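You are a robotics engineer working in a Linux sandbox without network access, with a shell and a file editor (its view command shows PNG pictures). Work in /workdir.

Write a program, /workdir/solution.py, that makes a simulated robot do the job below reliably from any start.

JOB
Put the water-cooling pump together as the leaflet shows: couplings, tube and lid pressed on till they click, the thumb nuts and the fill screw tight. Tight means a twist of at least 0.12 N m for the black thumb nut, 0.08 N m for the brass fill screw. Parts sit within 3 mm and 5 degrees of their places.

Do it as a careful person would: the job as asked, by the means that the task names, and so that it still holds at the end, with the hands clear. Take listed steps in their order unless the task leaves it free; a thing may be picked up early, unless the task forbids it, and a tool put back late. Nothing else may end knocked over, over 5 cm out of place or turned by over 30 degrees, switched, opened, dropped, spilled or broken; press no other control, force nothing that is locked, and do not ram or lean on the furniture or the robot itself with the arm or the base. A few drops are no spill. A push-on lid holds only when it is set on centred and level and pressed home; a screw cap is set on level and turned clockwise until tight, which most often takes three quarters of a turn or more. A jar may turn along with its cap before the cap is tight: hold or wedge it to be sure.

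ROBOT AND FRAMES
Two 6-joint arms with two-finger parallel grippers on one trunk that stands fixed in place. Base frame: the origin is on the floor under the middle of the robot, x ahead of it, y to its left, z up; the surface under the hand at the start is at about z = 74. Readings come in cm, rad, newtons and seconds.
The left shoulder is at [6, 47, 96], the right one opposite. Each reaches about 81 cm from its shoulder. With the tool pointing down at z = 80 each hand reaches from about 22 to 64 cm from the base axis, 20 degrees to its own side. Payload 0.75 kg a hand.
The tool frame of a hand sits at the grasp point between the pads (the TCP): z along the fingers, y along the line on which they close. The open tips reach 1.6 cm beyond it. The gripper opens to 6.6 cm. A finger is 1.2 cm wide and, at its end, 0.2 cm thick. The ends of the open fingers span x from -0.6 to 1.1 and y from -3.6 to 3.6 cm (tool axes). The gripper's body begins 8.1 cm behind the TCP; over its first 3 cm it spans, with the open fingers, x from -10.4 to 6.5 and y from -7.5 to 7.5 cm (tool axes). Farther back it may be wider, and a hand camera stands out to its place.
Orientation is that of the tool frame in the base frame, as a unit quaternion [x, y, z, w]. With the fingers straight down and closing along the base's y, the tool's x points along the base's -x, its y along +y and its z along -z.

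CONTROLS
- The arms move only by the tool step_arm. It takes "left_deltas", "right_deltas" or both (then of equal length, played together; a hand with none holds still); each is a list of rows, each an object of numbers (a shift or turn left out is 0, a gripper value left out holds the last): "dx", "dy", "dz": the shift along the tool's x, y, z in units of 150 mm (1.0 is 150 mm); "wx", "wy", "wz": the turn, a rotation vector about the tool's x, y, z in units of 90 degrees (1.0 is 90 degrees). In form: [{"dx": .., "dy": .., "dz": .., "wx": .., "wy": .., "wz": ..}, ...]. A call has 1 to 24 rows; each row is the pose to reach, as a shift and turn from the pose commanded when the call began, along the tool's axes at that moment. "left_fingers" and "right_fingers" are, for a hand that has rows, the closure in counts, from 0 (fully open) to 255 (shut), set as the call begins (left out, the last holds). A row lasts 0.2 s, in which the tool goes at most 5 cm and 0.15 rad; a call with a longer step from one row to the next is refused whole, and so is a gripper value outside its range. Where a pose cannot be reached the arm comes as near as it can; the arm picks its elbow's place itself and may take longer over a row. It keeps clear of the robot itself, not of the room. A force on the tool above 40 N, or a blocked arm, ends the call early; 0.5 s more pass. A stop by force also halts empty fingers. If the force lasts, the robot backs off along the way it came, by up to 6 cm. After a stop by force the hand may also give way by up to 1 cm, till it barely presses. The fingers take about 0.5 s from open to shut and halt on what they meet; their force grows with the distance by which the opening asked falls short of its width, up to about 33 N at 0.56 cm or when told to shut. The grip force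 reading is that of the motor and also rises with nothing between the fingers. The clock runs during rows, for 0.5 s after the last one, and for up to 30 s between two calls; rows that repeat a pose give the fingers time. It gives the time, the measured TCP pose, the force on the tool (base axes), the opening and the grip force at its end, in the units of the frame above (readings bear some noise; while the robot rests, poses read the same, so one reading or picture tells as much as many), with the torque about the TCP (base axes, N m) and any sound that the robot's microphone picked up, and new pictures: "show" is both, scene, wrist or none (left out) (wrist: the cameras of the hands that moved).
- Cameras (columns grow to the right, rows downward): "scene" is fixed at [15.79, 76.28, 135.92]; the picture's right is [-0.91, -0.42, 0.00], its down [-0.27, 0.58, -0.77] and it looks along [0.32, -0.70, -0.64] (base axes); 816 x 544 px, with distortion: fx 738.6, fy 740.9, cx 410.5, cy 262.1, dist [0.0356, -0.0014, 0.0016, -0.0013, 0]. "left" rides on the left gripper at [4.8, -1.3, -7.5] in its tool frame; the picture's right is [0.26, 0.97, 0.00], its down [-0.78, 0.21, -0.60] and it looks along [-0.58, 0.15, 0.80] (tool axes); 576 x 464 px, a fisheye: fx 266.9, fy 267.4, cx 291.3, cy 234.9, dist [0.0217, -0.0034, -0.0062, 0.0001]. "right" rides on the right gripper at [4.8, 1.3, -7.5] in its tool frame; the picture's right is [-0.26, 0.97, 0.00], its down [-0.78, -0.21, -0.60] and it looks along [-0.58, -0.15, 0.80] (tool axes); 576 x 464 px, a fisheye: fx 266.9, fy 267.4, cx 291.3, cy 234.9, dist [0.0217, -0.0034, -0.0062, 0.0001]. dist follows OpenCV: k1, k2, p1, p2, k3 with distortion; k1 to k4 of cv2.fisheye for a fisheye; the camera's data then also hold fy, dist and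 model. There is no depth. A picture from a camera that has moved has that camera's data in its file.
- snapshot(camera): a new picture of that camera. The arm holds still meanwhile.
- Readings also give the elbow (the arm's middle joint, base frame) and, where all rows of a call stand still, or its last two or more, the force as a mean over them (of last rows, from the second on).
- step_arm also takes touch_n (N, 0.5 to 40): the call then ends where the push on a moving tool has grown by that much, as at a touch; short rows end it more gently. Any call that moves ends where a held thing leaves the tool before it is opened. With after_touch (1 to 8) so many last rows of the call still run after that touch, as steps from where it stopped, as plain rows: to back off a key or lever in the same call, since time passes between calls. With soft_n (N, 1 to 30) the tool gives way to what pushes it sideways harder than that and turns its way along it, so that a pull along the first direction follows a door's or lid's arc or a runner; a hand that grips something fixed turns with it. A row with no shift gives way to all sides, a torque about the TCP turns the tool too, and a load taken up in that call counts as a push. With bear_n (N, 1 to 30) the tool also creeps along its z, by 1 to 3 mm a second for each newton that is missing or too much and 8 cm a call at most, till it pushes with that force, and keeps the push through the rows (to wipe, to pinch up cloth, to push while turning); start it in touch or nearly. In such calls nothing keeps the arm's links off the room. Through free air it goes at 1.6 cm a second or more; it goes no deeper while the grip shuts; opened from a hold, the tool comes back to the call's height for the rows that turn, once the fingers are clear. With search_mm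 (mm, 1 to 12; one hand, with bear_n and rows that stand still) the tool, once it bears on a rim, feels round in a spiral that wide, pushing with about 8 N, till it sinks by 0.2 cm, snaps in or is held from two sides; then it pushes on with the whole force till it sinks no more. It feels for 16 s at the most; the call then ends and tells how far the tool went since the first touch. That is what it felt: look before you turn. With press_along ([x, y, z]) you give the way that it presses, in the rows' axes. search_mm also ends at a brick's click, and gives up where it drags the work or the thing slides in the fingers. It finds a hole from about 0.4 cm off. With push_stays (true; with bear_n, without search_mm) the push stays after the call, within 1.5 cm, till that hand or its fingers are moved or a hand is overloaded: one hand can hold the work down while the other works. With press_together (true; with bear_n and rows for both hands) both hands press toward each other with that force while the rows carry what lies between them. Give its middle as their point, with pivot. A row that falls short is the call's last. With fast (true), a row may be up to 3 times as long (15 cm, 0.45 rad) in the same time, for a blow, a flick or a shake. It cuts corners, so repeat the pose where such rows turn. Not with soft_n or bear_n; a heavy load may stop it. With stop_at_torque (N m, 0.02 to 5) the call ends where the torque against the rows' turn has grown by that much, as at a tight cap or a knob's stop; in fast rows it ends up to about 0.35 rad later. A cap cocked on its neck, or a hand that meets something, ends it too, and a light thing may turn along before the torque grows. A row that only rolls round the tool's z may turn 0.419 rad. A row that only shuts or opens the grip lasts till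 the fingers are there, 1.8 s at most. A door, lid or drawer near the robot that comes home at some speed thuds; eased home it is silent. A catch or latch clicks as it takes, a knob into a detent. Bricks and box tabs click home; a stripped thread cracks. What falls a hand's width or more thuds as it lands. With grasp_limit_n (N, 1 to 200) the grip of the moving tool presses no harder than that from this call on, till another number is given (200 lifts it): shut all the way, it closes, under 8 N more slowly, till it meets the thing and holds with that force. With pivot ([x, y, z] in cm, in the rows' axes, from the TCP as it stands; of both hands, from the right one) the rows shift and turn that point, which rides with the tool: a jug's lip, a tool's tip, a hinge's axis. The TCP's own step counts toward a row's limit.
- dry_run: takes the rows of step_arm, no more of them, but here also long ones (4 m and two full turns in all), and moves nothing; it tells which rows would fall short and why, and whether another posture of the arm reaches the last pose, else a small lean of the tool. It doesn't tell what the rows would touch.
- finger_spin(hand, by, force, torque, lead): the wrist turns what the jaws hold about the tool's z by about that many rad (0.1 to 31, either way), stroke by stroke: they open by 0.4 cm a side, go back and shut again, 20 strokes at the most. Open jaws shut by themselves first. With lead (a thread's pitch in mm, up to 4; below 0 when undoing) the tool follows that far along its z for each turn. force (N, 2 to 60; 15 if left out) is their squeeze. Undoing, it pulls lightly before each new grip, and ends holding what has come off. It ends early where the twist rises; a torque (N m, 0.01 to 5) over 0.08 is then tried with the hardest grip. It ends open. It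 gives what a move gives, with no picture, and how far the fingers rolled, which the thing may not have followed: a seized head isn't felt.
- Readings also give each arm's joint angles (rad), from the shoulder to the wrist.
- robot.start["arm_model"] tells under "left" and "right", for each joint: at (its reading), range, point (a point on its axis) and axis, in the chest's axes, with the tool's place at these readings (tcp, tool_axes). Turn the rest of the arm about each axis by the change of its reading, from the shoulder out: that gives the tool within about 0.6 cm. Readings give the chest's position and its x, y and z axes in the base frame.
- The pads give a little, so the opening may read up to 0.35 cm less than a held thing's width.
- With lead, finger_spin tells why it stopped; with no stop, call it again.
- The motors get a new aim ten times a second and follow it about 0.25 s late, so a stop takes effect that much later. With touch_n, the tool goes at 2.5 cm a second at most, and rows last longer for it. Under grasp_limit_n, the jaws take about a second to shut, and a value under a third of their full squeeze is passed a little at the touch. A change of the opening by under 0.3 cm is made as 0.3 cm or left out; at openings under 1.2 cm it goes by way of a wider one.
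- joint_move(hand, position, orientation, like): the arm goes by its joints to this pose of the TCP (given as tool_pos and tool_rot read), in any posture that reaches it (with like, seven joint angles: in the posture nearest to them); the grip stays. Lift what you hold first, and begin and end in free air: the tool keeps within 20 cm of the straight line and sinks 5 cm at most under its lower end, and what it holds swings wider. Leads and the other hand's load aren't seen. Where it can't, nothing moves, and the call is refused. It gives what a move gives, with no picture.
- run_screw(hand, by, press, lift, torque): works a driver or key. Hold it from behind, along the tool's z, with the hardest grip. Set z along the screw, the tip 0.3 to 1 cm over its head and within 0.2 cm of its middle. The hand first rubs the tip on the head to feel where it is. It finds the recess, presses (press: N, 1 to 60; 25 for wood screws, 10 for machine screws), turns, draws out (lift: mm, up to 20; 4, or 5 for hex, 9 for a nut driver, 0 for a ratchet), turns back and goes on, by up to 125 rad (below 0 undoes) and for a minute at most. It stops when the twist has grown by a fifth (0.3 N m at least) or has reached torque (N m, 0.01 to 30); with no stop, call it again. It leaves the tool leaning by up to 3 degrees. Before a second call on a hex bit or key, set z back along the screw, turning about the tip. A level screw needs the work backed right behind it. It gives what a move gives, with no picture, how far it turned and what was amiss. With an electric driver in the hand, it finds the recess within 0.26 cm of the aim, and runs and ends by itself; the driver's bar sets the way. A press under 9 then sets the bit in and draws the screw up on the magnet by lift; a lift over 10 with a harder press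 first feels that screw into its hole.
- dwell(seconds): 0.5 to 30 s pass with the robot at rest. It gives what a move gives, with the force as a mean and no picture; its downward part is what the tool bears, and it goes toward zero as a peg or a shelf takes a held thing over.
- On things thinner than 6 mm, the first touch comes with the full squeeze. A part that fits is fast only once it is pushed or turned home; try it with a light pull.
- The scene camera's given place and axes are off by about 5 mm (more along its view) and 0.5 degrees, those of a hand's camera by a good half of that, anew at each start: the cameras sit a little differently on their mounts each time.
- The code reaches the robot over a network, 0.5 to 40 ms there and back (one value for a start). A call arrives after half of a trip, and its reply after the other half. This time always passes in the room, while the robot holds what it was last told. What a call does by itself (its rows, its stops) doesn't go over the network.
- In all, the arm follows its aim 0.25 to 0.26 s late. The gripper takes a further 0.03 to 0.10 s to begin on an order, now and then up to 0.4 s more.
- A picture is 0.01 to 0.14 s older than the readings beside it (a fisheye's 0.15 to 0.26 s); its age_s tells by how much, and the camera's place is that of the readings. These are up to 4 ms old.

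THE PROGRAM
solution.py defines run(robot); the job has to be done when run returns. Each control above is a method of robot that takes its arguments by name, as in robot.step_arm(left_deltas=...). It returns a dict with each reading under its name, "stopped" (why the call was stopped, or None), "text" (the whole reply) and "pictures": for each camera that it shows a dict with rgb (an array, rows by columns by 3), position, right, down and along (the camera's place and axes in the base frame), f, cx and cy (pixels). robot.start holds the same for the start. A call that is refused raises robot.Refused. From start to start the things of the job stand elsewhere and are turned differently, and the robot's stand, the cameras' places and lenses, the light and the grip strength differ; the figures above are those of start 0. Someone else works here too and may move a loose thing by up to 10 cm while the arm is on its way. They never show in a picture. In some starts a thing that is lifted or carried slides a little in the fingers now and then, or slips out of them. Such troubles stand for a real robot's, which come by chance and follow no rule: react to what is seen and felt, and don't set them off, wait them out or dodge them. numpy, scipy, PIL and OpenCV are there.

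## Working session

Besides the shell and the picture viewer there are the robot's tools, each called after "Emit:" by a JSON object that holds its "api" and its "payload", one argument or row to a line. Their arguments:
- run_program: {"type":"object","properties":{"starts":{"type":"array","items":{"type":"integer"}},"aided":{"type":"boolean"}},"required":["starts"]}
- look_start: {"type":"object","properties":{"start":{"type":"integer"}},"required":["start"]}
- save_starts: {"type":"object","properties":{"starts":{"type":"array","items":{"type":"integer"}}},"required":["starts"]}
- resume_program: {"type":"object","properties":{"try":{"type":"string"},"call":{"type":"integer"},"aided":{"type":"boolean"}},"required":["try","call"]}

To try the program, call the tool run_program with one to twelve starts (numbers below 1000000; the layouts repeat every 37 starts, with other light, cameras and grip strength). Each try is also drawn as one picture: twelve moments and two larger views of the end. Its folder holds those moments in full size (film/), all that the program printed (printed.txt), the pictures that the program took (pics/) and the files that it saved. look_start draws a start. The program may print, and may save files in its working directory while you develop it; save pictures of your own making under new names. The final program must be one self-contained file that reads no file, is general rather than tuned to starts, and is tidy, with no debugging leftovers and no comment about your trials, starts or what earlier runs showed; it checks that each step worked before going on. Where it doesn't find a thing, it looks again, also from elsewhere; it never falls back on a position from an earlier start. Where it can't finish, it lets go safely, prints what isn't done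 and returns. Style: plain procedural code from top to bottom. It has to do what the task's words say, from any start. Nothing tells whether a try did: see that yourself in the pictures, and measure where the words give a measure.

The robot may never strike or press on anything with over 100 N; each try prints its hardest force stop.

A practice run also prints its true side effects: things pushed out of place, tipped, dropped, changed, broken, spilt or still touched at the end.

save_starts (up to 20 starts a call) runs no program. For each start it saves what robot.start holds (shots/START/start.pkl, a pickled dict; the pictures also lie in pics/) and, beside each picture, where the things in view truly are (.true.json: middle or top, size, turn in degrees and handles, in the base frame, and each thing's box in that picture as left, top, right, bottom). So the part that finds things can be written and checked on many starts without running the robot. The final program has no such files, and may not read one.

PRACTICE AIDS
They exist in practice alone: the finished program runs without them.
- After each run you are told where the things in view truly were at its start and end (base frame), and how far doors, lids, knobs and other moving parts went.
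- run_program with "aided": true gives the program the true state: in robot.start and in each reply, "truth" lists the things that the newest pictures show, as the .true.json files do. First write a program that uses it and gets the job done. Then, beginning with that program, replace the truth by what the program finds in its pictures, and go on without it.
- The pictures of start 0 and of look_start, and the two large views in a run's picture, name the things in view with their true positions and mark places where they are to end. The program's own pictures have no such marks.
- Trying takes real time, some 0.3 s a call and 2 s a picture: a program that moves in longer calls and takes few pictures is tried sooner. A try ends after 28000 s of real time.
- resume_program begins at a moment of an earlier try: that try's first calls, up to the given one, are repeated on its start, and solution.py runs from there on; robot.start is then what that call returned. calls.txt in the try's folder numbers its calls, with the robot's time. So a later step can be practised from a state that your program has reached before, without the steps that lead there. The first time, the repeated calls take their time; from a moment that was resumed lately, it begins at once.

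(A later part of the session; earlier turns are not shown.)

```bash
cd /workdir && cat src/h_handle.py src/h_afind.py
```

```text
# ---------------------------------------------------------------- getting about

def open_to(hand, width):
    play(hand, [ARM[hand]["aim"]] * 2, **{hand + "_fingers": int(np.clip(38.2 * (6.6 - width), 0, 255))})


def shut(hand, force):
    play(hand, [ARM[hand]["aim"]] * 3, **{hand + "_fingers": 255}, grasp_limit_n=force)


def settle(hand, T, tolerance=0.1, tries=3):
    """Moves to T until the readings show the tool within the tolerance. Returns what is left."""
    for _ in range(tries):
        move(hand, T, 1.2)
        miss = norm(gap(T, tool(hand))[:3] * [1, 1, 0.7])
        if miss < tolerance:
            break
    return miss


def rise(hand, height, pace=1.5):
    """Lifts the tool straight up, as far as the arm reaches."""
    for up in np.arange(height, 0.3, -1.0):
        if joints_for(hand, shifted(tool(hand), up * Z), 0.01) is not None:
            move(hand, shifted(tool(hand), up * Z), pace)
            return


def loaded_points(hand):
    """The points of the gripper and of what it holds, in the tool frame."""
    arm = ARM[hand]
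    points = hand_points(round(arm["width"], 1))
    if not arm["held"]:
        return points
    load = thing_points(arm["held"])
    return np.vstack([points, np.c_[at(arm["grip"], load[:, :3]), load[:, 3]]])


def leg_room(hand, A, B, arc, world, points):
    """The least gap around the hand on its way from A to B."""
    count = int(max(norm(gap(A, B)[:3]) / 1.5, np.abs(backward(hand, A) - backward(hand, B)).max() / 0.12)) + 2
    least = 2.0
    for share in np.linspace(0, 1, count):
        T = between(hand, A, B, share, arc)
        if from_trunk(T) < -0.6:
            return -1.0
        least = min(least, room(world, T, points), above_table(T, points))
    return least


def lifted(hand, T, z):
    """The reachable pose at height z that is nearest to being straight over T."""
    for back in (0, 2, 4, 7, 10, 14):
        U = shifted(T, max(0, z - T[2, 3]) * Z - back * way(radial(hand, T[:3, 3])))
        if joints_for(hand, U, 0.0) is not None:
            return U


def route(hand, start, goal, world, points):
    """The lowest clear way between two poses: its least gap, and its legs as (pose, arc)."""
    first, last = (max(0, 1.3 - min(room(world, T, points), above_table(T, points))) for T in (start, goal))
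    best = (-9.0, [(goal, True)])
    for z in max(start[2, 3], goal[2, 3]) + np.array([0, 2, 4, 7, 10, 14, 18, 23]):
        A, B = lifted(hand, start, z), lifted(hand, goal, z)
        if A is None or B is None:
            continue
        far = norm(gap(A, B)[:2]) > 1.5 or norm(gap(A, B)[3:]) > 0.15
        least = min(leg_room(hand, A, B, True, world, points) + (0 if far else max(first, last)),
                    leg_room(hand, start, A, False, world, points) + first,
                    leg_room(hand, B, goal, False, world, points) + last)
        best = max(best, (least, [(A, False), (B, True), (goal, False)]), key=lambda b: b[0])
        if least >= 1.2:
            break
    return best


def home(hand):
    return frame((27, 43 if hand == "left" else -43, 103), pointing(0))


def travel(hand, goal, pace=3.5):
    """Takes the hand to a pose by a clear way, with the other hand out of it."""
    if STATE["busy"] != hand:
        travel(other(hand), home(other(hand)))
    STATE["busy"] = hand
    world, points = scenery(ARM[hand]["held"]), loaded_points(hand)
    least, legs = route(hand, tool(hand), goal, world, points)
    if least < 1.2:
        via = frame(ARM[hand]["shoulder"] + 40 * way(0.6 * radial(hand, goal[:3, 3])) + 4 * Z, pointing(0))
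        first, second = route(hand, tool(hand), via, world, points), route(hand, via, goal, world, points)
        if min(first[0], second[0]) > least + 0.2:
            least, legs = min(first[0], second[0]), first[1] + second[1]
    if least < 0:
        raise Mishap("there is no clear way")
    for T, arc in legs:
        if norm(gap(tool(hand), T) * [1, 1, 1, 10, 10, 10]) > 0.5:
            move(hand, T, pace if arc else 0.7 * pace, arc=arc)


def below_top(name, T):
    """How far the fingertips of a tool at T are below the top of a thing."""
    points = outline(shape_of(name), 50 * X, 1.0)[0]
    return at(THINGS[name], points)[:, 2].max() - at(T, [0.35, 0, 1.6])[2]


def view_over(hand, name, T):
    """A pose near grasp T from which the camera sees the thing well."""
    points, world = at(THINGS[name], thing_points(name)[:, :3]), scenery()
    clear, ahead = below_top(name, T), np.cross(T[:3, 1], Z)
    best = (-9, shifted(T, 2.5 * upward(T)))
    for up, back in itertools.product((2.5, 4.5, 1.2, 0.6), (0, 2, 4, 6, 9, -2, -4)):
        U = shifted(T, (clear + up) * upward(T) - back * ahead)
        worth = in_view(hand, U, points).mean() - 0.015 * abs(back) - 0.02 * abs(up - 2.5)
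        if worth > best[0] and strain(hand, U, 6.6, world, 0) < np.inf:
            best = (worth, U)
    return best[1]


# ---------------------------------------------------------------- taking and putting down

COLLAR = 2.1
SWINGS = (0.25, -0.25, 0.55, -0.55, 0.9, -0.9)


def flipped(name, T):
    """A round thing's pose after it is turned end over end."""
    return twisted(T, np.r_[0, 0, 0, np.pi * unit(np.cross(T[:3, 2], Z + 0.1 * X))], middle(name, T))


def check_place(pic, name, reach):
    """Updates the pose of a resting thing from a close picture."""
    P = THINGS[name]
    spread = (0.6, 0.06, 0.006 if stance(P) else 0.03, 0.12)
    T, score, count, _ = refit(pic, name, P, spread, reach)
    note("check", name, score, count, gap(P, T))
    if kind(name) == "coupling":
        U, rival, _, _ = refit(pic, name, flipped(name, P), spread, reach)
        note("flipped", rival)
        T, score = (U, rival) if rival > score + 0.1 else (T, score)
    THINGS[name] = T
    show(pic, name)
    if score < CONVINCING[kind(name)] - 0.13 or count < 15:
        THINGS[name] = P
        forget(name)
        raise Mishap("the %s is not where it was" % name)


def check_width(hand):
    arm = ARM[hand]
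    name = arm["held"]
    if not max(0.15, arm["girth"] - 0.6) < arm["width"] < arm["girth"] + 0.45:
        if arm["width"] < 0.15:
            forget(name)
        raise Mishap("the %s is not in the fingers as it should be" % name)


def check_grip(hand, pic):
    """Updates the pose of the held thing, as it was taken or as it has slid since. False if it isn't made out."""
    check_width(hand)
    arm, T = ARM[hand], tool(hand)
    name, taken = arm["held"], T @ arm["taken"]
    turn, pad = np.kron(np.eye(2), T[:3, :3]), at(T, [0.35, 0, 1.1])
    shape, near, enough = shape_of(name), neighbours(pic, name, taken), CONVINCING[kind(name)]
    firm = (0.15, 0.04, 0.1, 0.04, 0.04, 0.08) if name == "ring" else (0.15, 0.04, 0.06, 0.008, 0.015, 0.02)

    def fitted(start, anchor, spread):
        return fit(pic, shape, start, (anchor, pad, turn @ np.diag(spread) ** 2 @ turn.T), near, (8, 4, 2))[:2]

    def sought(starts, swing):
        spread = (0.6, 0.04, 0.6, firm[3], swing, firm[5])
        return max((fitted(slide(pic, shape, S, 24, near)[1], S, spread) for S in starts), key=lambda f: f[1])

    P, score = fitted(THINGS[name], taken, firm)
    if score < enough + 0.1:
        slid, rival = sought([shifted(taken, -drop * Z) for drop in np.arange(0, bounds(shape)[1], 0.6)], firm[4])
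        swung = sought([twisted(taken, np.r_[0, 0, 0, angle * T[:3, 1]], pad) for angle in SWINGS], 0.3)
        if swung[1] > rival + 0.1 and norm(gap(taken, swung[0])[3:]) > 0.15:
            slid, rival = swung
        note("rival", score, rival, gap(arm["taken"], inv(T) @ slid))
        if rival > max(score + 0.15, enough - 0.08):
            P, score, arm["taken"] = slid, rival, inv(T) @ slid
    note("grip", name, score, gap(arm["plan"]["grip"], inv(T) @ P), arm["width"])
    if score > enough - 0.2:
        arm["grip"], THINGS[name] = inv(T) @ P, P
    show(pic, name)
    return score > enough - 0.2


def close_on(name, plan):
    hand, hold = plan["hand"], plan["hold"]
    grip = squared(inv(tool(hand)) @ THINGS[name], hold)
    if hold is MOUNTING["coupling"]:  # with the fingertips down on its collar it can't tip when it is pressed in
        shut(hand, 3)
        play(hand, [pressing(hand, shifted(tool(hand), -0.3 * Z), force) for force in (2, 5, 8, 9, 9, 9)])
        note("collar", at(tool(hand), [0.35, 0, 1.6])[2] - TABLE, ARM[hand]["force"], ARM[hand]["width"])
        grip = frame(np.r_[grip[:2, 3], 1.6 + COLLAR], align(grip[:3, 2], -Z) @ grip[:3, :3])
    shut(hand, hold["squeeze"])
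    ARM[hand].update(held=name, plan=plan, grip=grip, taken=grip, girth=girth(name, plan))
    note("took", name, ARM[hand]["width"], ARM[hand]["girth"])


def grasp_at(name, plan):
    """Looks at a thing from close by and closes the fingers on it as planned."""
    hand, before = plan["hand"], THINGS[name]
    FAILED.append((hand, plan["tool"]))
    if ARM[hand]["width"] < 6.4:
        open_to(hand, 6.6)
    travel(hand, view_over(hand, name, plan["tool"]))
    check_place(look(hand), name, 25)
    point, moved = at(before, plan["hold"]["point"]), gap(before, THINGS[name])
    turn = moved[5] if kind(name) in OBLONG or not stance(before) else 0
    T = twisted(plan["tool"], np.r_[at(THINGS[name], plan["hold"]["point"]) - point, 0, 0, turn], point)
    if (norm(moved * [1, 1, 1, 4, 4, 4]) > 2 or joints_for(hand, T, 0.0) is None
            or room(scenery(), T, hand_points(plan["opening"])) < -0.2):
        raise Mishap("the %s lies a little elsewhere" % name)
    if plan["opening"] < 6.4:
        open_to(hand, plan["opening"])
    over = shifted(T, min(below_top(name, T) + 0.8, tool(hand)[2, 3] - T[2, 3]) * upward(T))
    if norm(gap(tool(hand), over)[:2]) > 3:
        travel(hand, over)
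    settle(hand, over, 0.2, 2)
    if settle(hand, T, 0.12) > 0.45:
        raise Mishap("the fingers do not get down to the %s" % name)
    close_on(name, plan)
    try:
        check_width(hand)
    except Mishap:
        ARM[hand]["held"] = None
        open_to(hand, plan["opening"])
        raise
    FAILED.pop()


def take(name, plan):
    grasp_at(name, plan)
    rise(plan["hand"], 3.0)
    check_grip(plan["hand"], look(plan["hand"]))


def holding(hand, P):
    """The tool pose that holds the held thing at P."""
    return P @ inv(ARM[hand]["grip"])


def release(hand, width):
    arm = ARM[hand]
    play(hand, [arm["q"] - SAG])
    arm["held"] = None
    open_to(hand, width)


def step_back(hand, name):
    """Takes the open hand off a thing and a picture of it."""
    T = tool(hand)
    rise(hand, 1.5, 0.7)
    rise(hand, below_top(name, tool(hand)) + 1.0)
    open_to(hand, 6.6)
    travel(hand, view_over(hand, name, T))
    return look(hand)


def landing(plan):
    """The tool pose that rests the held thing on its place, as level as the hand can hold it there."""
    hand, P = plan["hand"], plan["place"]
    name, grip = ARM[hand]["held"], ARM[hand]["grip"][:3, :3]
    slid = rotvec(plan["grip"][:3, :3].T @ grip)
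    for share in np.linspace(0, 1, 6):
        T = holding(hand, resting(name, P[:3, :3] @ rot(share * slid), middle(name, P)))
        free = above_table(T, hand_points(plan["opening"]))
        if joints_for(hand, T, 0.0) is not None and free > -0.2:
            break
    return shifted(T, max(0, -0.2 - free) * Z)


def set_down(plan):
    """Puts the held thing on the table as planned and sees how it has come to rest."""
    hand = plan["hand"]
    name = ARM[hand]["held"]
    travel(hand, shifted(landing(plan), 2.0 * Z))
    margin = -0.1 if check_grip(hand, look(hand)) else 0.5
    T = landing(plan)
    settle(hand, shifted(T, (0.6 + margin) * Z), 0.3, 2)
    move(hand, shifted(tool(hand), (T[2, 3] + margin - tool(hand)[2, 3]) * Z), 0.5)
    note("down", name, gap(plan["place"], THINGS[name]))
    check_width(hand)
    release(hand, plan["hold"]["opening"])
    THINGS[name] = resting(name, plan["place"][:3, :3], middle(name))
    check_place(step_back(hand, name), name, 12)


def put_away(hand):
    """Puts down what the hand holds, wherever there is room."""
    arm = ARM[hand]
    name, plan = arm["held"], arm["plan"]
    options = [{**plan, "grip": arm["grip"], "pitch": pitch} for pitch in {plan["pitch"], 0, 52, -34}]
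    stages = [(options, 0, wanted) for wanted in (3, 2, 1, 0)] + [([plan], 0, 0)]
    found = next(itertools.chain.from_iterable(placings(name, *stage) for stage in stages), None)
    if found is None:
        raise Mishap("there is no room to put the %s down" % name)
    set_down(found)


def first_possible(plans):
    return next((plan for plan in itertools.islice(plans, 30) if arm_gets_there(plan["hand"], plan["tool"])), None)


def relay(name, keep_off=()):
    """Puts a part, or else what keeps the hand from it, on a better spot."""
    plan = first_possible(relay_plans(name, keep_off))
    if plan is None and in_the_way(name):
        P = THINGS[name]
        keep_off = [*keep_off, ([drum(12, -6, 6, "clear")], inv(frame(middle(name, P))), middle(name, P), 9.0)]
        name = in_the_way(name)
        plan = first_possible(relay_plans(name, keep_off))
    if plan is None:
        raise Mishap("the %s can't be grasped" % name)
    note("relay", name, plan["hand"], plan["tool"][:3, 3], plan["pitch"], plan["skew"], plan["place"][:3, 3])
    take(name, plan)
    set_down(plan)


def bring(name):
    """Gets a part upright into a hand that can mount it, by way of the table where needed. Returns that hand."""
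    for _ in range(6):
        plan = first_possible(mounting_plans(name, THINGS[name], scenery(), {}))
        if plan:
            note("bring", name, plan["hand"], plan["tool"][:3, 3])
            take(name, plan)
            return plan["hand"]
        relay(name)
    raise Mishap("the %s does not get to the pump" % name)


def level(B):
    return frame(np.r_[B[:2, 3], TABLE], spin(heading(B[:3, 0])))


def slide_pump(plan):
    """Draws the pump, which is too heavy to carry, over the mat."""
    hand = plan["hand"]
    grasp_at("body", plan)
    start, goal = tool(hand), holding(hand, plan["place"])
    goal[2, 3] = start[2, 3] + 0.5
    try:
        move(hand, shifted(start, 0.5 * Z), 0.5)
        move(hand, goal, 1.0)
        note("slid", gap(goal, tool(hand)), ARM[hand]["force"])
    finally:
        release(hand, 6.6)
        THINGS["body"] = level(THINGS["body"])
    check_place(step_back(hand, "body"), "body", 25)


def place_pump(must):
    """Moves the pump to where the hands can work on it from above, if that is needed or pays."""
    for _ in range(12):
        plan = first_possible(pump_plans(must or pump_cost(THINGS["body"]) == np.inf))
        if plan is None:
            return
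        note("pump", plan["hand"], plan["pitch"], plan["place"][:3, 3], plan["blockers"], plan["cost"])
        if not plan["blockers"]:
            return slide_pump(plan)
        shape = SHAPES["body"]
        swept = [(shape, inv(T), T[:3, 3], 11.0) for T in slide_path(THINGS["body"], plan["place"])[::-2]]
        STATE["pump goal"] = plan["place"]
        try:
            relay(plan["blockers"][0], swept)
        finally:
            del STATE["pump goal"]

# ---------------------------------------------------------------- finding things

# The colour that marks a thing, the heights on its axis where that shows, its least and greatest area (cm2).
MARKS = {
    "body": ("black", (2.8,), 35, 170), "top": ("white", (1.8,), 30, 130),
    "fitting holder": ("pink", (0.4,), 30, 110), "seal holder": ("pink", (0.7,), 15, 75),
    "lid": ("black", (1.3,), 7, 34), "impeller": ("yellow", (1.9,), 2, 16), "screw": ("yellow", (1.2,), 1, 8),
    "strainer": ("blue", (0.6, 2.8, 5.3), 0.5, 12), "ring": ("red", (0.2,), 1.5, 14), "nut": ("black", (0.7,), 1, 5.5),
    "tube": ("black", (0.6,), 2, 26), "coupling": ("grey", (1.6,), 0.3, 8),
}
SHOWS_AS = {"black": set(LOOKS), "grey": set(LOOKS), "white": set(LOOKS) - {"black"}, "pink": {"pink"}, "red": {"red"},
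            "yellow": {"orange", "brown", "brass"}, "blue": {"blue", "mesh"}}
LANDMARKS = ("body", "top", "fitting holder", "seal holder", "lid", "impeller")
# Poses of the left hand that show the table (x, y, z, yaw, pitch); the right hand's are their mirror images.
SURVEY = [(28, 16, 89, -30, -15), (30, 24, 100, 0, 5), (32, 32, 90, 60, -10), (38, 40, 91, -20, 10),
          (38, 34, 89, -120, -15), (46, 34, 93, -90, 0), (50, 26, 89, -50, -15), (44, 10, 89, -150, -15),
          (40, 10, 92, 0, 15), (49, 10, 89, 60, -15)]
CONVINCING = {**dict.fromkeys(MARKS, 0.68), "tube": 0.52, "coupling": 0.5}
ASKEW = 2
LEAFLET = [box(0.3, 44, 0, 30.6, "white")]
CELLS = np.stack(np.meshgrid(np.arange(10, 90, 0.5), np.arange(-60, 60, 0.5), TABLE), -1)[:, :, 0]


def colour_mask(pic, colour):
    light, red, blue = hues(pic["rgb"])
    neutral = (np.abs(red) < 0.2) & (np.abs(blue) < 0.12)
    mask = {"green": (np.abs(red + 0.32) < 0.1) & (np.abs(blue + 0.17) < 0.08) & (light > 75),
            "black": (pic["rgb"].max(2) < np.where(red + blue < -0.38, 36, 80)) & (red < 0.25) & (np.abs(blue) < 0.4),
            "white": neutral & (light > 140), "grey": neutral & (light > 85),
            "pink": (red > 0.15) & (blue > -0.12), "red": (red > 0.6) & (blue > -0.25),
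            "yellow": blue < -0.4, "blue": (blue > 0.22) & (red < -0.25)}[colour]
    return mask.astype(np.uint8) & pic["free"]


def covered(pic, things):
    """The pixels in which these (shape, pose) things show."""
    grid, eye = ARM[pic["hand"]]["camera"]["rays"], pic["T"][:3, 3]
    d = grid.reshape(-1, 3) @ pic["T"][:3, :3].T
    hit = np.zeros(len(d), np.uint8)
    for shape, T in things:
        centre, radius = bounds(shape)
        ray = at(T, centre) - eye
        near = np.flatnonzero(d @ ray > np.sqrt(ray @ ray - radius ** 2) if norm(ray) > radius else hit == 0)
        hit[near[cast(shape, at(inv(T), eye), d[near] @ T[:3, :3])[0] < np.inf]] = 1
    return cv2.resize(cv2.dilate(hit.reshape(grid.shape[:2]), np.ones((3, 3))), pic["free"].shape[::-1]) > 0


def blobs(pic, colour, anywhere):
    """The pixel lists of the patches of a colour that no known thing accounts for."""
    mask = cv2.morphologyEx(colour_mask(pic, colour), cv2.MORPH_CLOSE, np.ones((3, 3)))
    known = [([s for s in shape_of(name) if s["look"] in SHOWS_AS[colour]], T) for name, T in THINGS.items()]
    mask[covered(pic, [thing for thing in known if thing[0]] + list(OBSTACLES.values()))] = 0
    _, labels, stats, _ = cv2.connectedComponentsWithStats(mask)
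    green = colour_mask(pic, "green")
    for i in np.flatnonzero(stats[1:, cv2.CC_STAT_AREA] > 15) + 1:
        patch = (labels == i).astype(np.uint8)
        rim = (cv2.dilate(patch, np.ones((15, 15))) - patch) & pic["free"]
        if anywhere or (rim & green).sum() > 0.2 * rim.sum():
            yield np.argwhere(patch)[:, ::-1]


def orientations(name, stances, axis):
    """The ways in which a thing may rest whose patch is longest along this heading."""
    turns = [spin(axis + yaw) for yaw in YAWS]
    upright = {"body": [turns[i] for i in (0, 1, 11, 12, 13, 23)], "top": turns[::12], "fitting holder": turns[::12],
               "seal holder": turns[:12]}.get(name, turns[:1])
    lying = [] if name == "ring" else [R @ rot(90 * DEG * X) for R in turns]
    leaning = [rot(tilt * DEG * way(yaw)) @ R for tilt in (25, 50, 72, 108, 130, 155) for yaw in YAWS[::2]
               for R in upright]
    ways = {1: upright, 0: lying, -1: [R @ rot(np.pi * X) for R in upright], ASKEW: leaning}
    return [R for s in stances for R in ways[s]]


def support(pic, pixel):
    """The height at which the ray of a pixel meets a known thing or the table."""
    eye, ray = pic["T"][:3, 3], rays(pic, pixel)
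    depth = paint(eye, ray[None], [(shape_of(name), T) for name, T in THINGS.items()])[0][0]
    return max(TABLE, eye[2] - depth * abs(ray[2]))


def guesses(pic, name, stances, spread, anywhere=False):
    """Score, pose and covariance of each patch of a picture that could be this thing."""
    colour, heights, least, most = MARKS[kind(name)]
    if name == "body" and "top" in MOUNTED:
        colour, heights, least, most = "white", (5.8,), 20, 170
    eye, found = pic["T"][:3, 3], []
    for pixels in blobs(pic, colour, anywhere):
        floor = support(pic, pixels.mean(0)) if ASKEW in stances else TABLE
        points = on_level(pic, pixels, floor + heights[0])
        centre, scatter = points.mean(0), np.cov(points[:, :2].T)
        reach = norm(centre - eye)
        beside = "mat" in STATE and on_mat(centre[None])[0] < -9
        if beside or not (least < len(pixels) * (reach / pic["f"]) ** 2 < most and reach < 46 and 12 < centre[0] < 78):
            continue
        tries, axis = [], heading(np.linalg.eigh(scatter)[1][:, 1])
        for R, height in itertools.product(orientations(name, stances, axis), heights):
            P = resting(name, R, centre, floor)
            mark = at(P, height * Z)
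            P = shifted(P, on_level(pic, project(pic, centre), mark[2]) - mark)
            tries.append(slide(pic, shape_of(name), P, max(3, 0.5 * np.sqrt(scatter.trace()) * pic["f"] / reach)))
        for _, P in sorted(tries, key=lambda t: -t[0])[:3]:
            P, score, count, cov = refit(pic, name, resting(name, P[:3, :3], middle(name, P), floor), spread)
            if score > 0.5 and count > 14:
                found.append((score * count / (count + 5), P, cov))
    return sorted(found, key=lambda f: -f[0])


def shows(pic, name, T):
    """Whether most of a thing at T would be in the picture, and near enough."""
    points = at(T, thing_points(name)[::3, :3])
    return norm(middle(name, T) - pic["T"][:3, 3]) < 44 and is_free(pic, project(pic, points)).mean() > 0.6


def examine(pics, name, T):
    """How well all pictures bear out a thing at T, and the pose that they agree on."""
    views = [pic for pic in pics if shows(pic, name, T)]
    for reach in (4, 0):
        fits = [refit(pic, name, T, (0.25, 0.08, 0.005, 0.1), reach) for pic in views]
        fits = [f for f in fits if f[2] > 10]
        if not fits:
            return 0.0, T
        weights = np.array([f[2] * f[1] ** 4 + 1e-9 for f in fits])
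        twist = weights @ np.array([gap(T, f[0]) for f in fits]) / weights.sum()
        T = twisted(T, twist * [1, 1, 0, 0, 0, 1], T[:3, 3])
    counts = np.sqrt([f[2] for f in fits])
    return (counts @ [f[1] for f in fits] + 0.45 * 3) / (counts.sum() + 3), T


def triangulate(pics, name, T, cov):
    """The pose, with height and tilt, that the pictures together give a thing that is about at T."""
    shape, noise = shape_of(name), np.diag([0.08, 0.08, 0.08, 0.03, 0.03, 0.03]) ** 2
    for reach, pic in itertools.product((9, 4), [pic for pic in pics if shows(pic, name, T)]):
        near = neighbours(pic, name, T)
        U, score, _, known = fit(pic, shape, slide(pic, shape, T, reach, near)[1], (T, middle(name, T), cov + noise), near)
        if score > CONVINCING[kind(name)] - 0.1:
            T, cov = U, known
    return T


def on_seat(name, T):
    """Whether a part at T is on its seat, or stands in it."""
    if name not in SEATS or "body" not in THINGS or T[2, 2] < 0.97:
        return False
    return norm((at(inv(THINGS["body"]), T[:3, 3]) - SEATS[name] - 0.3 * Z) / [0.45, 0.45, 0.9]) < 1


def identify(pics, names, stances, anywhere):
    """Enters things of one kind where the pictures show them best."""
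    name, tried, askew = names[0], [], ASKEW in stances
    spread = (0.5, 0.8, 0.2, 0.15) if askew else (0.5, 0.08, 0.005, 0.15)
    found = [g for pic in pics for g in guesses(pic, name, stances, spread, anywhere)]
    if askew and name in LAST_SEEN and "body" in THINGS:
        found.append((1, THINGS["body"] @ frame(SEATS[name] + 0.3 * Z), np.diag([0.2, 0.2, 0.4, 0.1, 0.1, 0.02]) ** 2))
    for _, P, cov in sorted(found, key=lambda f: -f[0]):
        P = P if askew else resting(name, P[:3, :3], middle(name, P))
        if len(tried) < 8 + 4 * len(names) and all(norm(gap(t[0], P) * [1, 1, 1, 2, 2, 2]) > 0.8 for t in tried):
            tried.append((P, *examine(pics, name, triangulate(pics, name, P, cov) if askew else P)))
    for _, score, P in sorted(tried, key=lambda t: -t[1] - 0.04 * (stance(t[2]) == stances[0])):
        note("seen", name, score, middle(name, P), P[:3, 2])
        apart = on_seat(name, P) or room(scenery(), P, np.r_[middle(name, frame()), 0][None]) > 0.5
        if names and apart and score > CONVINCING[kind(name)] and above_table(P, thing_points(name)) > -0.4:
            THINGS[names.pop(0)] = P


def calibrate(pics):
    """Finds the large things, and from them the errors of both arms."""
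    sightings, poses = [], {}
    for name in LANDMARKS:
        found = [(pic, *g) for pic in pics for g in guesses(pic, name, (1,), (2, 1, 0.06, 0.1))[:1] if g[0] > 0.65]
        groups = [[f for f in found if norm(gap(g[2], f[2]) * [1, 1, 0, 0, 0, 4]) < 5] for g in found]
        group = max(groups, key=lambda g: sum(f[1] ** 4 for f in g), default=[])
        note("landmark", name, len(found), len(group), [round(f[1], 2) for f in group])
        if group:
            P = max(group, key=lambda f: f[1])[2]
            poses[name] = frame(np.r_[P[:2, 3], TABLE], spin(heading(P[:3, 0])))
            sightings += [sighting(pic, name, T, cov) for pic, _, T, cov in group]
    for reach in (12, 5, None):
        THINGS.update(adjust(sightings, poses, HANDS))
        poses, sightings = dict(THINGS), []
        for pic in pics:
            arm = ARM[pic["hand"]]
            pic["T"] = forward(pic["hand"], pic["q"] + arm["zero"]) @ arm["mount"]
            for name in (name for name in poses if reach and shows(pic, name, poses[name])):
                T, score, count, cov = refit(pic, name, poses[name], (2, 1, 0.06, 0.08), reach)
                if score > 0.7 and count > 25:
                    sightings.append(sighting(pic, name, T, cov))


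def table_map(pics, colour):
    """For each cell of the table, the share of the pictures that show it in this colour."""
    hits, views = np.zeros(CELLS.shape[:2]), np.full(CELLS.shape[:2], 0.01)
    for pic in pics:
        pixels = project(pic, CELLS)
        seen = is_free(pic, pixels) & (np.linalg.norm(CELLS - pic["T"][:3, 3], axis=2) < 60)
        hits += seen * sample(colour_mask(pic, colour), pixels, cv2.INTER_NEAREST)
        views += seen
    return (hits / views).astype(np.float32)


def cell(image, points):
    return sample(image, np.clip((points[..., :2] - CELLS[0, 0, :2]) / 0.5, 0, np.array(image.shape[::-1]) - 1))


def on_mat(points):
    """How far these points are inside the mat's border."""
    return cell(STATE["mat"], points)


def map_table(pics):
    """Finds the border of the mat, and the leaflet that leans behind the work."""
    green, white = table_map(pics, "green"), table_map(pics, "white")
    _, labels, stats, _ = cv2.connectedComponentsWithStats(cv2.erode((green > 0.4).astype(np.uint8), np.ones((3, 3))))
    mat = np.argwhere(labels == 1 + stats[1:, cv2.CC_STAT_AREA].argmax())[:, ::-1]
    inside = cv2.fillConvexPoly(np.zeros(green.shape, np.uint8), cv2.convexHull(mat.astype(np.int32)), 1)
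    depth, beyond = (cv2.distanceTransform(mask, cv2.DIST_L2, 5) for mask in (inside, 1 - inside))
    STATE["mat"] = 0.5 * (depth - beyond + 1)
    feet, best = CELLS[40:-40, 70:150].reshape(-1, 3), (0.25, None)
    for yaw in np.arange(-30, 31, 1.5) * DEG:
        line = feet[:, None] + np.outer(np.arange(-20.5, 21), way(yaw + 90 * DEG))
        score = (cell(green, line - 0.8 * way(yaw)) * cell(white, line + 0.8 * way(yaw))).mean(1)
        best = max(best, (score.max(), frame(feet[score.argmax()], spin(yaw) @ nod(30 * DEG))), key=lambda b: b[0])
    note("leaflet", best[0], best[1] is not None and best[1][:3, 3])
    if best[1] is not None:
        OBSTACLES["leaflet"] = (LEAFLET, best[1])


def inventory(pics, effort):
    """Enters the things that are missing: 1 on the mat, 2 also beside it or tipped over, 3 also askew or perched."""
    if "ring" not in THINGS and "ring" not in MOUNTED and "seal holder" in THINGS:
        score, P = examine(pics, "ring", shifted(THINGS["seal holder"], 1.33 * Z))
        if score > 0.68:
            THINGS["ring"] = P
    for stage, part in itertools.product(range(effort), MARKS):
        names = [name for name in missing() if kind(name) == part]
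        if names and (stage < 2 or names[0] in SEATS):
            lost = names[0] in LAST_SEEN
            usual = stance(LAST_SEEN[names[0]]) if lost else int(part not in ("tube", "coupling"))
            others = [s for s in (1, 0, -1) if s != usual and (stage or lost) and names[0] in SEATS]
            identify(pics, names, [usual] + others + [ASKEW] * (stage == 2), stage > 0)


def missing():
    return [name for name in ("body", "fitting holder", "seal holder", *SEATS) if name not in {**THINGS, **MOUNTED}]
```

```bash
cd /workdir && cat src/i_job.py
```

```text
# ---------------------------------------------------------------- mounting

# Heights over the seat: where a part is lined up, where it is lowered to, and what shows that it went in.
DESCENT = {"impeller": (0.7, 0.12, 0.5), "ring": (1.1, 1.1, 9), "top": (3.15, 1.9, 2.4), "nut": (1.0, 0.2, 9),
           "coupling": (1.15, 0.6, 0.7), "strainer": (1.4, 0.1, 0.6), "tube": (1.35, 0.2, 0.6), "lid": (1.2, 0.45, 0.7),
           "screw": (1.1, 0.45, 9)}
# The angle through which a thread runs, its length, and the torques to be met in turn; at the second it is tight.
THREADS = {"nut": (38.0, 0.46, (0.05, 0.13, 0.15, 0.18)), "screw": (30.4, 0.74, (0.04, 0.09, 0.105, 0.12))}
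COVERS = {"top": ("impeller", "ring"), "tube": ("strainer",)}
ROLL = 2.83
NUDGES = [(0, 0), (0, 0), (0.12, 0), (-0.12, 0), (0, 0.12), (0, -0.12), (0.22, 0), (-0.22, 0)]


def check_pump(pic, reach):
    """Updates the pump's pose from a picture. False if it isn't where it was."""
    B = level(THINGS["body"])
    T, score, count, _ = refit(pic, "body", B, (0.4, 0.06, 0.003, 0.03), reach)
    note("pump", score, count, gap(THINGS["body"], T))
    if score > 0.55 and count > 25:
        THINGS["body"] = T
    return score > 0.55 and count > 25


def follow_pump(pic, reach):
    if not (check_pump(pic, reach) or check_pump(pic, 40)):
        forget("body")
        raise Mishap("the pump is not where it was")


def offset(name):
    """How far a part is from its seat, in the pump's axes."""
    return at(inv(THINGS["body"]), THINGS[name][:3, 3]) - SEATS[name]


def give_up(name, hand, reason):
    """Takes the held part off the pump and puts it on the table, to start afresh."""
    rise(hand, HOVER[kind(name)] + 1.2 - offset(name)[2], 1.0)
    put_away(hand)
    raise Mishap(reason % name)


def check_hold(name, hand, pic):
    """Makes sure that the part is still held so that it can be mounted."""
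    seen_well = check_grip(hand, pic)
    planned, grip = ARM[hand]["plan"]["grip"], ARM[hand]["grip"]
    askew = angle_between(planned[:3, 2], grip[:3, 2]) > (4 if kind(name) in THREADED else 8) * DEG
    if askew or norm(gap(planned, grip)[:3]) > 1.2 or not seen_well:
        give_up(name, hand, "the %s has slid in the fingers")


def approach(name, hand):
    """Brings the held part over its seat. Returns the pose on the pump that it is to get."""
    poses = seat_poses(name, hand, ARM[hand]["grip"], scenery(name))
    pose = next((p["pose"] for p in poses[:8] if arm_gets_there(hand, holding(hand, p["pose"]))), None)
    if pose is None:
        give_up(name, hand, "the hand can't take the %s to its seat")
    local, clear = inv(THINGS["body"]) @ pose, (HOVER[kind(name)] + 1.2) * Z
    over, found = shifted(holding(hand, pose), clear), []
    views = [lifted(hand, over, over[2, 3] + (3.5 if name == "tube" else 0.5))]
    if name == "top":
        beside = [shifted(over, y * over[:3, 1]) for y in (7, -7)]
        views = sorted((T for T in beside if strain(hand, T, 6.6, scenery(name), 0) < np.inf),
                       key=lambda T: norm(gap(tool(hand), T)[:3]))
    for T in views:
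        travel(hand, over if T is None else T)
        pic = look(hand)
        check_hold(name, hand, pic)
        follow_pump(pic, 14)
        found.append(THINGS["body"])
    if len(found) > 1:
        THINGS["body"] = twisted(found[0], gap(*found) / 2, found[0][:3, 3])
    over = shifted(holding(hand, THINGS["body"] @ local), clear)
    if norm(gap(tool(hand), over)[:2]) > 0.6:
        travel(hand, over)
    return local


def over_seat(hand, local, height, nudge):
    return shifted(holding(hand, THINGS["body"] @ local), height * Z + tool(hand)[:3, :2] @ nudge)


def line_up(name, hand, local, height, nudge, tolerance=0.07):
    """Holds the part at this height over its seat, centred by what the camera shows."""
    for _ in range(4):
        settle(hand, over_seat(hand, local, height, nudge), tolerance)
        pic = look(hand)
        check_hold(name, hand, pic)
        if name != "top":
            check_pump(pic, 0)
        miss = norm((over_seat(hand, local, height, nudge) @ ARM[hand]["grip"] - THINGS[name])[:2, 3])
        seen("lined", name)
        if miss < tolerance:
            break
    show(pic, name, "body")
    if miss > 0.6:
        give_up(name, hand, "the %s can't be lined up")


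def sink(name, hand, height):
    """Lowers the held part to a height over its seat. Returns the height that it gets to."""
    move(hand, shifted(tool(hand), (height - offset(name)[2]) * Z), 0.5)
    check_width(hand)
    seen("sunk", name)
    return offset(name)[2]


def press_home(hand, T, entered):
    """Pushes ever harder until there is a click, while the wrist keeps the tool over its final pose T."""
    arm = ARM[hand]
    for force in np.arange(1, 34, 1.5):
        here = shifted(tool(hand), -0.06 * Z)
        aim, miss = pressing(hand, here, force), gap(here, T)
        if miss[2] > 0.7 or force > 12 and -miss[2] > entered:
            break
        steer = np.linalg.solve(jacobian(hand, arm["q"] + arm["zero"])[:2, 3:5], miss[:2])
        aim[3:5] += steer + np.clip(steer / 0.002, -1, 1) * FRICTION[3:5]
        play(hand, [aim] * 2)
        note("  push", force, T[:3, :3].T @ gap(T, tool(hand))[:3], arm["force"])
        if STATE["clicked"] or norm(arm["force"]) > 34:
            break
    play(hand, [arm["q"] - SAG] * 2)
    return STATE["clicked"]


def roll(hand, by, rate, **options):
    """Rolls the wrist by this angle. Returns how far it got, and whether a torque stopped it."""
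    arm = ARM[hand]
    start, count = arm["q"][5], min(24, int(abs(by) / rate) + 1)
    rows = [{"wz": float(by * (k + 1) / count / (90 * DEG))} for k in range(count)]
    stopped = call("step_arm", **{hand + "_deltas": rows}, **options)["stopped"]
    arm["aim"] = arm["q"].copy() if stopped else arm["aim"] + by * np.eye(6)[5]
    return arm["q"][5] - start, "torque" in (stopped or "")


def resists(hand):
    """Whether a thread holds the part in the fingers against a light pull."""
    before = tool(hand)
    move(hand, shifted(before, 0.55 * Z), 0.5)
    note("pulled", gap(before, tool(hand))[:3], ARM[hand]["force"])
    held = tool(hand)[2, 3] - before[2, 3] < 0.28
    move(hand, before, 0.5)
    return held


def insert(name, hand, local, nudge):
    """One try at setting the held part into its seat. True if it went in."""
    part = kind(name)
    start, depth, entered = DESCENT[part]
    if offset(name)[2] > HOVER[part] > start + 1:
        line_up(name, hand, local, HOVER[part], (0, 0), 0.25)
    line_up(name, hand, local, start, nudge)
    reached = sink(name, hand, depth) if depth < start else start
    if part in PRESSED:
        done = STATE["clicked"] or press_home(hand, over_seat(hand, local, 0, nudge), entered)
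        seen("clicked", name, done)
    elif part in THREADED:
        turned = roll(hand, ROLL - ARM[hand]["aim"][5], 0.3, stop_at_torque=0.08)[0]
        check_width(hand)
        done = resists(hand)
        seen("threaded", name, done)
        if done:
            TURNED[name] = turned
    else:
        done = reached < entered and (part != "top" or sink(name, hand, -0.2) < 0.22)
    if not done:
        rise(hand, start + 0.4 - offset(name)[2], 0.5)
    return done


def centre_ring(hand, pic):
    """While the ring hangs on the collar, nudges it to the middle between the fingers. Returns the last picture."""
    for _ in range(4):
        follow_pump(pic, 6)
        seat, world = at(THINGS["body"], SEATS["ring"]), scenery("ring")
        P, score, _, _ = refit(pic, "ring", frame(seat), (0.3, 0.25, 0.1, 0.02), 8)
        THINGS["ring"] = P
        seen("hangs", "ring", score, P[:3, 2])
        if score < 0.5 or norm(P[:2, 2]) + 0.2 * (P[2, 3] - seat[2]) < 0.065:
            break
        low = unit(P[:3, 2] * [1, 1, 0])
        T = min((frame(seat - 0.1 * low - R @ [0.35, 0, 1.7], R) for R in map(pointing, YAWS)),
                key=lambda T: strain(hand, shifted(T, 0.3 * Z), 6.2, world) + 6 * abs(T[:3, 0] @ low))
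        open_to(hand, 6.2)
        travel(hand, shifted(T, 1.8 * Z))
        settle(hand, shifted(T, 0.6 * Z), 0.1)
        move(hand, shifted(tool(hand), (T[2, 3] - tool(hand)[2, 3]) * Z), 0.5)
        open_to(hand, 4.85)
        seen("squeezed", "ring", gap(T, tool(hand))[:3], ARM[hand]["width"])
        open_to(hand, 6.2)
        pic = step_back(hand, "ring")
    return pic


def sits(hand, pic, name):
    """Whether the picture shows the part on its seat. If not, it counts as lost."""
    MOUNTED.pop(name, None)
    if name == "ring":
        pic = centre_ring(hand, pic)
    follow_pump(pic, 6)
    P = THINGS["body"] @ frame(SEATS[name])
    score = refit(pic, name, P, (0.08, 0.04, 0.015, 0.01))[1]
    THINGS[name], rival, _, _ = refit(pic, name, P, (0.3, 0.25, 0.1, 0.02), 8)
    seen("left", name, score, rival, THINGS[name][:3, 2])
    show(pic, name, "body")
    forget(name)
    if score > max(CONVINCING[kind(name)] - 0.15, rival - 0.15):
        MOUNTED[name] = np.array(SEATS[name], float)
    return name in MOUNTED


def mount(name, hand):
    part, STATE["clicked"] = kind(name), False
    local = approach(name, hand)
    try:
        if not any(insert(name, hand, local, nudge) for nudge in NUDGES):
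            give_up(name, hand, "the %s does not go in")
    except Mishap:
        if not (part in PRESSED and STATE["clicked"] or name in TURNED):
            raise
    release(hand, {"ring": 0.9, "impeller": 4.4}.get(part, MOUNTING[part]["opening"]))
    THINGS[name] = THINGS["body"] @ local
    seen("released", name)
    if part in PRESSED + THREADED:
        MOUNTED[name] = np.array(SEATS[name], float)
        del THINGS[name]
        if part in PRESSED:
            rise(hand, 1.5, 0.7)
    elif not sits(hand, step_back(hand, name), name):
        raise Mishap("the %s does not sit right" % name)


def regrip(name, hand, pad):
    """Shuts the fingers afresh on a part that its thread holds. False if they miss it."""
    grip, R = MOUNTING[kind(name)], pointing(heading(-tool(hand)[:3, 0]))
    follow_pump(look(hand), 6)
    settle(hand, frame(at(THINGS["body"], MOUNTED[name] + grip["point"]) - R @ [pad, 0, grip["pad"][1]], R), 0.12)
    shut(hand, 200)
    return abs(ARM[hand]["width"] - 2 * SHAPES[kind(name)][-1]["r"]) < 0.4


def screw_down(name):
    """Turns a part that its thread holds, in long strokes while it runs freely, then in short ones until tight."""
    (angle, length, torques), grip = THREADS[kind(name)], MOUNTING[kind(name)]
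    point = at(THINGS["body"], MOUNTED[name] + grip["point"])
    hand = min(seat_hands(name, THINGS["body"]) or HANDS, key=lambda h: norm(tool(h)[:3, 3] - point))
    arm, stops, beyond = ARM[hand], 0, 0
    if norm(tool(hand)[:3, 3] - point) > 2:
        travel(hand, frame(point + 4 * Z, pointing(radial(hand, point))))
        open_to(hand, grip["opening"])
        follow_pump(look(hand), 14)
    for _ in range(30):
        left = angle - TURNED[name]
        MOUNTED[name] = SEATS[name] + length * max(0, left) / angle * Z
        free = left > 0.7 and not stops
        by = min(left - 0.3, 2 * ROLL) if free else 0.55
        if arm["aim"][5] + by > ROLL:
            roll(hand, -ROLL - arm["aim"][5], 0.41)
        if regrip(name, hand, 0.05 if free else 0.22):
            turned, stopped = roll(hand, by, 0.4 if free else 0.125, stop_at_torque=torques[stops])
            TURNED[name] += turned
            stops = stops + stopped if stopped or left < 1.5 else 0
            beyond += stops > 1
            seen("stroke", name, TURNED[name] / 2 / np.pi, turned, stops, arm["width"])
        release(hand, grip["opening"])
        if stops == len(torques) or beyond > 4:
            MOUNTED[name] = np.array(SEATS[name], float)
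            del TURNED[name]
            return rise(hand, 2.0, 1.0)
    if not (regrip(name, hand, 0.35) and resists(hand)):
        THINGS[name] = THINGS["body"] @ frame(SEATS[name] + length * Z)
        del MOUNTED[name], TURNED[name]
        STATE["loose"] = name
    release(hand, grip["opening"])
    raise Mishap("the %s does not get tight" % name)


# ---------------------------------------------------------------- the job

def survey_poses():
    return [(hand, frame((x, side * y, z), pointing(side * yaw * DEG, pitch * DEG)))
            for hand, side in zip(HANDS, (1, -1)) for x, y, z, yaw, pitch in SURVEY]


def wake(start):
    for hand in HANDS:
        read_arm_model(start, hand)
    read(start)
    for hand in HANDS:
        arm = ARM[hand]
        arm["aim"] = arm["q"] - SAG
        arm["mount"] = arm["seen mount"] = find_mount(hand, start["pictures"][hand])[1]


def survey():
    """Looks the table over with both hands, learns their errors and finds the things."""
    pics = []
    for hand, T in survey_poses():
        if STATE.get("busy") != hand:
            move(other(hand), home(other(hand)), 3.5, arc=True)
            STATE["busy"] = hand
        move(hand, T, 3.5, arc=True)
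        pics.append(look(hand))
    calibrate(pics)
    map_table(pics)
    inventory(pics, 3)


def search(name):
    """Looks for a thing, first around where it was last seen, then everywhere."""
    busy, pics = STATE["busy"], []
    centre = LAST_SEEN[name][:3, 3] * [1, 1, 0] + TABLE * Z if name in LAST_SEEN else np.array([40, 0, TABLE])
    points = centre + np.array([r * way(yaw) for r in (3, 7, 11) for yaw in YAWS])
    views = sorted(survey_poses(), key=lambda v: -(in_view(*v, points) / np.linalg.norm(points - v[1][:3, 3], axis=1)).sum())
    yaws = radial(busy, centre) + np.array([0, -70, 70]) * DEG
    views[:0] = [(busy, frame(centre - 3 * way(yaw), pointing(yaw))) for yaw in yaws]
    floor = TABLE + 13 + 7 * (name == "body" and "strainer" in MOUNTED)
    rise(busy, floor - tool(busy)[2, 3])
    for count, (hand, T) in enumerate(views, 1):
        held, poses = ARM[hand]["held"], (lifted(hand, T, floor + up) for up in (0, 4, 8, 12))
        T = next((U for U in poses if U is not None and from_trunk(U) > 0.5
                  and room(scenery(held), U, loaded_points(hand)) > 1.5), None)
        if T is not None:
            travel(hand, T)
            if not held and ARM[hand]["width"] < 6.4:
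                open_to(hand, 6.6)
            pics.append(look(hand))
            pics[-1]["free"][covered(pics[-1], [(shape_of(held), THINGS[held])] if held else [])] = 0
        if count in (3, 7, 13, len(views)):
            inventory(pics, 3 if count > 3 else 1)
            if name in THINGS:
                return
    raise Mishap("the %s is nowhere to be seen" % name)


def recover():
    """Brings the hands to rest, clear of the work, after a mishap."""
    hand = STATE["busy"]
    arm = ARM[hand]
    play(hand, [arm["q"] - SAG] * 5)
    name = arm["held"]
    if name and arm["width"] < 0.15:
        forget(name)
    elif name == "body" or name and "body" in THINGS and norm(offset(name) / [0.4, 0.4, DESCENT[kind(name)][0] - 0.4]) < 1:
        release(hand, arm["plan"]["opening"])
    elif name:
        arm["girth"] = arm["width"]
    elif arm["width"] < 2.4:
        open_to(hand, arm["width"] + 1.2)
    rise(hand, 3)


def review(name):
    """Goes to look whether a part that nothing holds is on its seat."""
    seat = at(THINGS["body"], SEATS[name])
    hand = min(HANDS, key=lambda h: stretch(h, seat))
    yaw, height = radial(hand, seat), {"strainer": 9.5, "top": 7}.get(name, 4.5)
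    travel(hand, lifted(hand, frame(seat - 2 * way(yaw), pointing(yaw)), seat[2] + height))
    open_to(hand, 6.6)
    return sits(hand, look(hand), name)


def take_stock(name):
    """After a mishap: carries on with a part that has got onto its seat, or checks the loose ones that it will cover."""
    P = THINGS[name]
    if not on_seat(name, P):
        for part in COVERS.get(name, ()) if middle(name)[2] < TABLE + 5 else ():
            if not review(part):
                raise Mishap("the %s has left its seat" % part)
    elif kind(name) in THREADED and STATE.pop("loose", None) != name:
        MOUNTED[name], TURNED[name] = np.array(SEATS[name], float), 0.0
        del THINGS[name]
    elif kind(name) not in THREADED + PRESSED and not review(name):
        THINGS[name] = P


def install(name, again):
    """One attempt at a step of the leaflet."""
    if "body" not in THINGS:
        search("body")
    for hand in HANDS:
        if ARM[hand]["held"]:
            put_away(hand)
    if name not in THINGS and name not in MOUNTED:
        search(name)
    if again and name in THINGS:
        take_stock(name)
    if not STATE.get("placed") or pump_cost(THINGS["body"]) == np.inf:
        place_pump(False)
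        STATE["placed"] = True
    if name not in MOUNTED:
        mount(name, bring(name))
    if name in TURNED:
        screw_down(name)


def undone():
    return [name for name in SEATS if name not in MOUNTED or name in TURNED]


def assemble():
    attempts = dict.fromkeys(SEATS, 0)
    while undone() and attempts[undone()[0]] < 8:
        name = undone()[0]
        mark(name)
        attempts[name] += 1
        try:
            install(name, attempts[name] > 1)
        except Mishap as mishap:
            print("%s: %s" % (name, mishap))
            with contextlib.suppress(Mishap):
                recover()


def run(robot):
    STATE["robot"] = robot
    wake(robot.start)
    survey()
    assemble()
    finish()


def finish():
    for hand in HANDS:
        with contextlib.suppress(Mishap):
            if ARM[hand]["held"]:
                put_away(hand)
    with contextlib.suppress(Mishap):
        travel(STATE["busy"], home(STATE["busy"]))
    print("Not done: " + ", ".join(undone()) if undone() else "The pump is assembled.")
```

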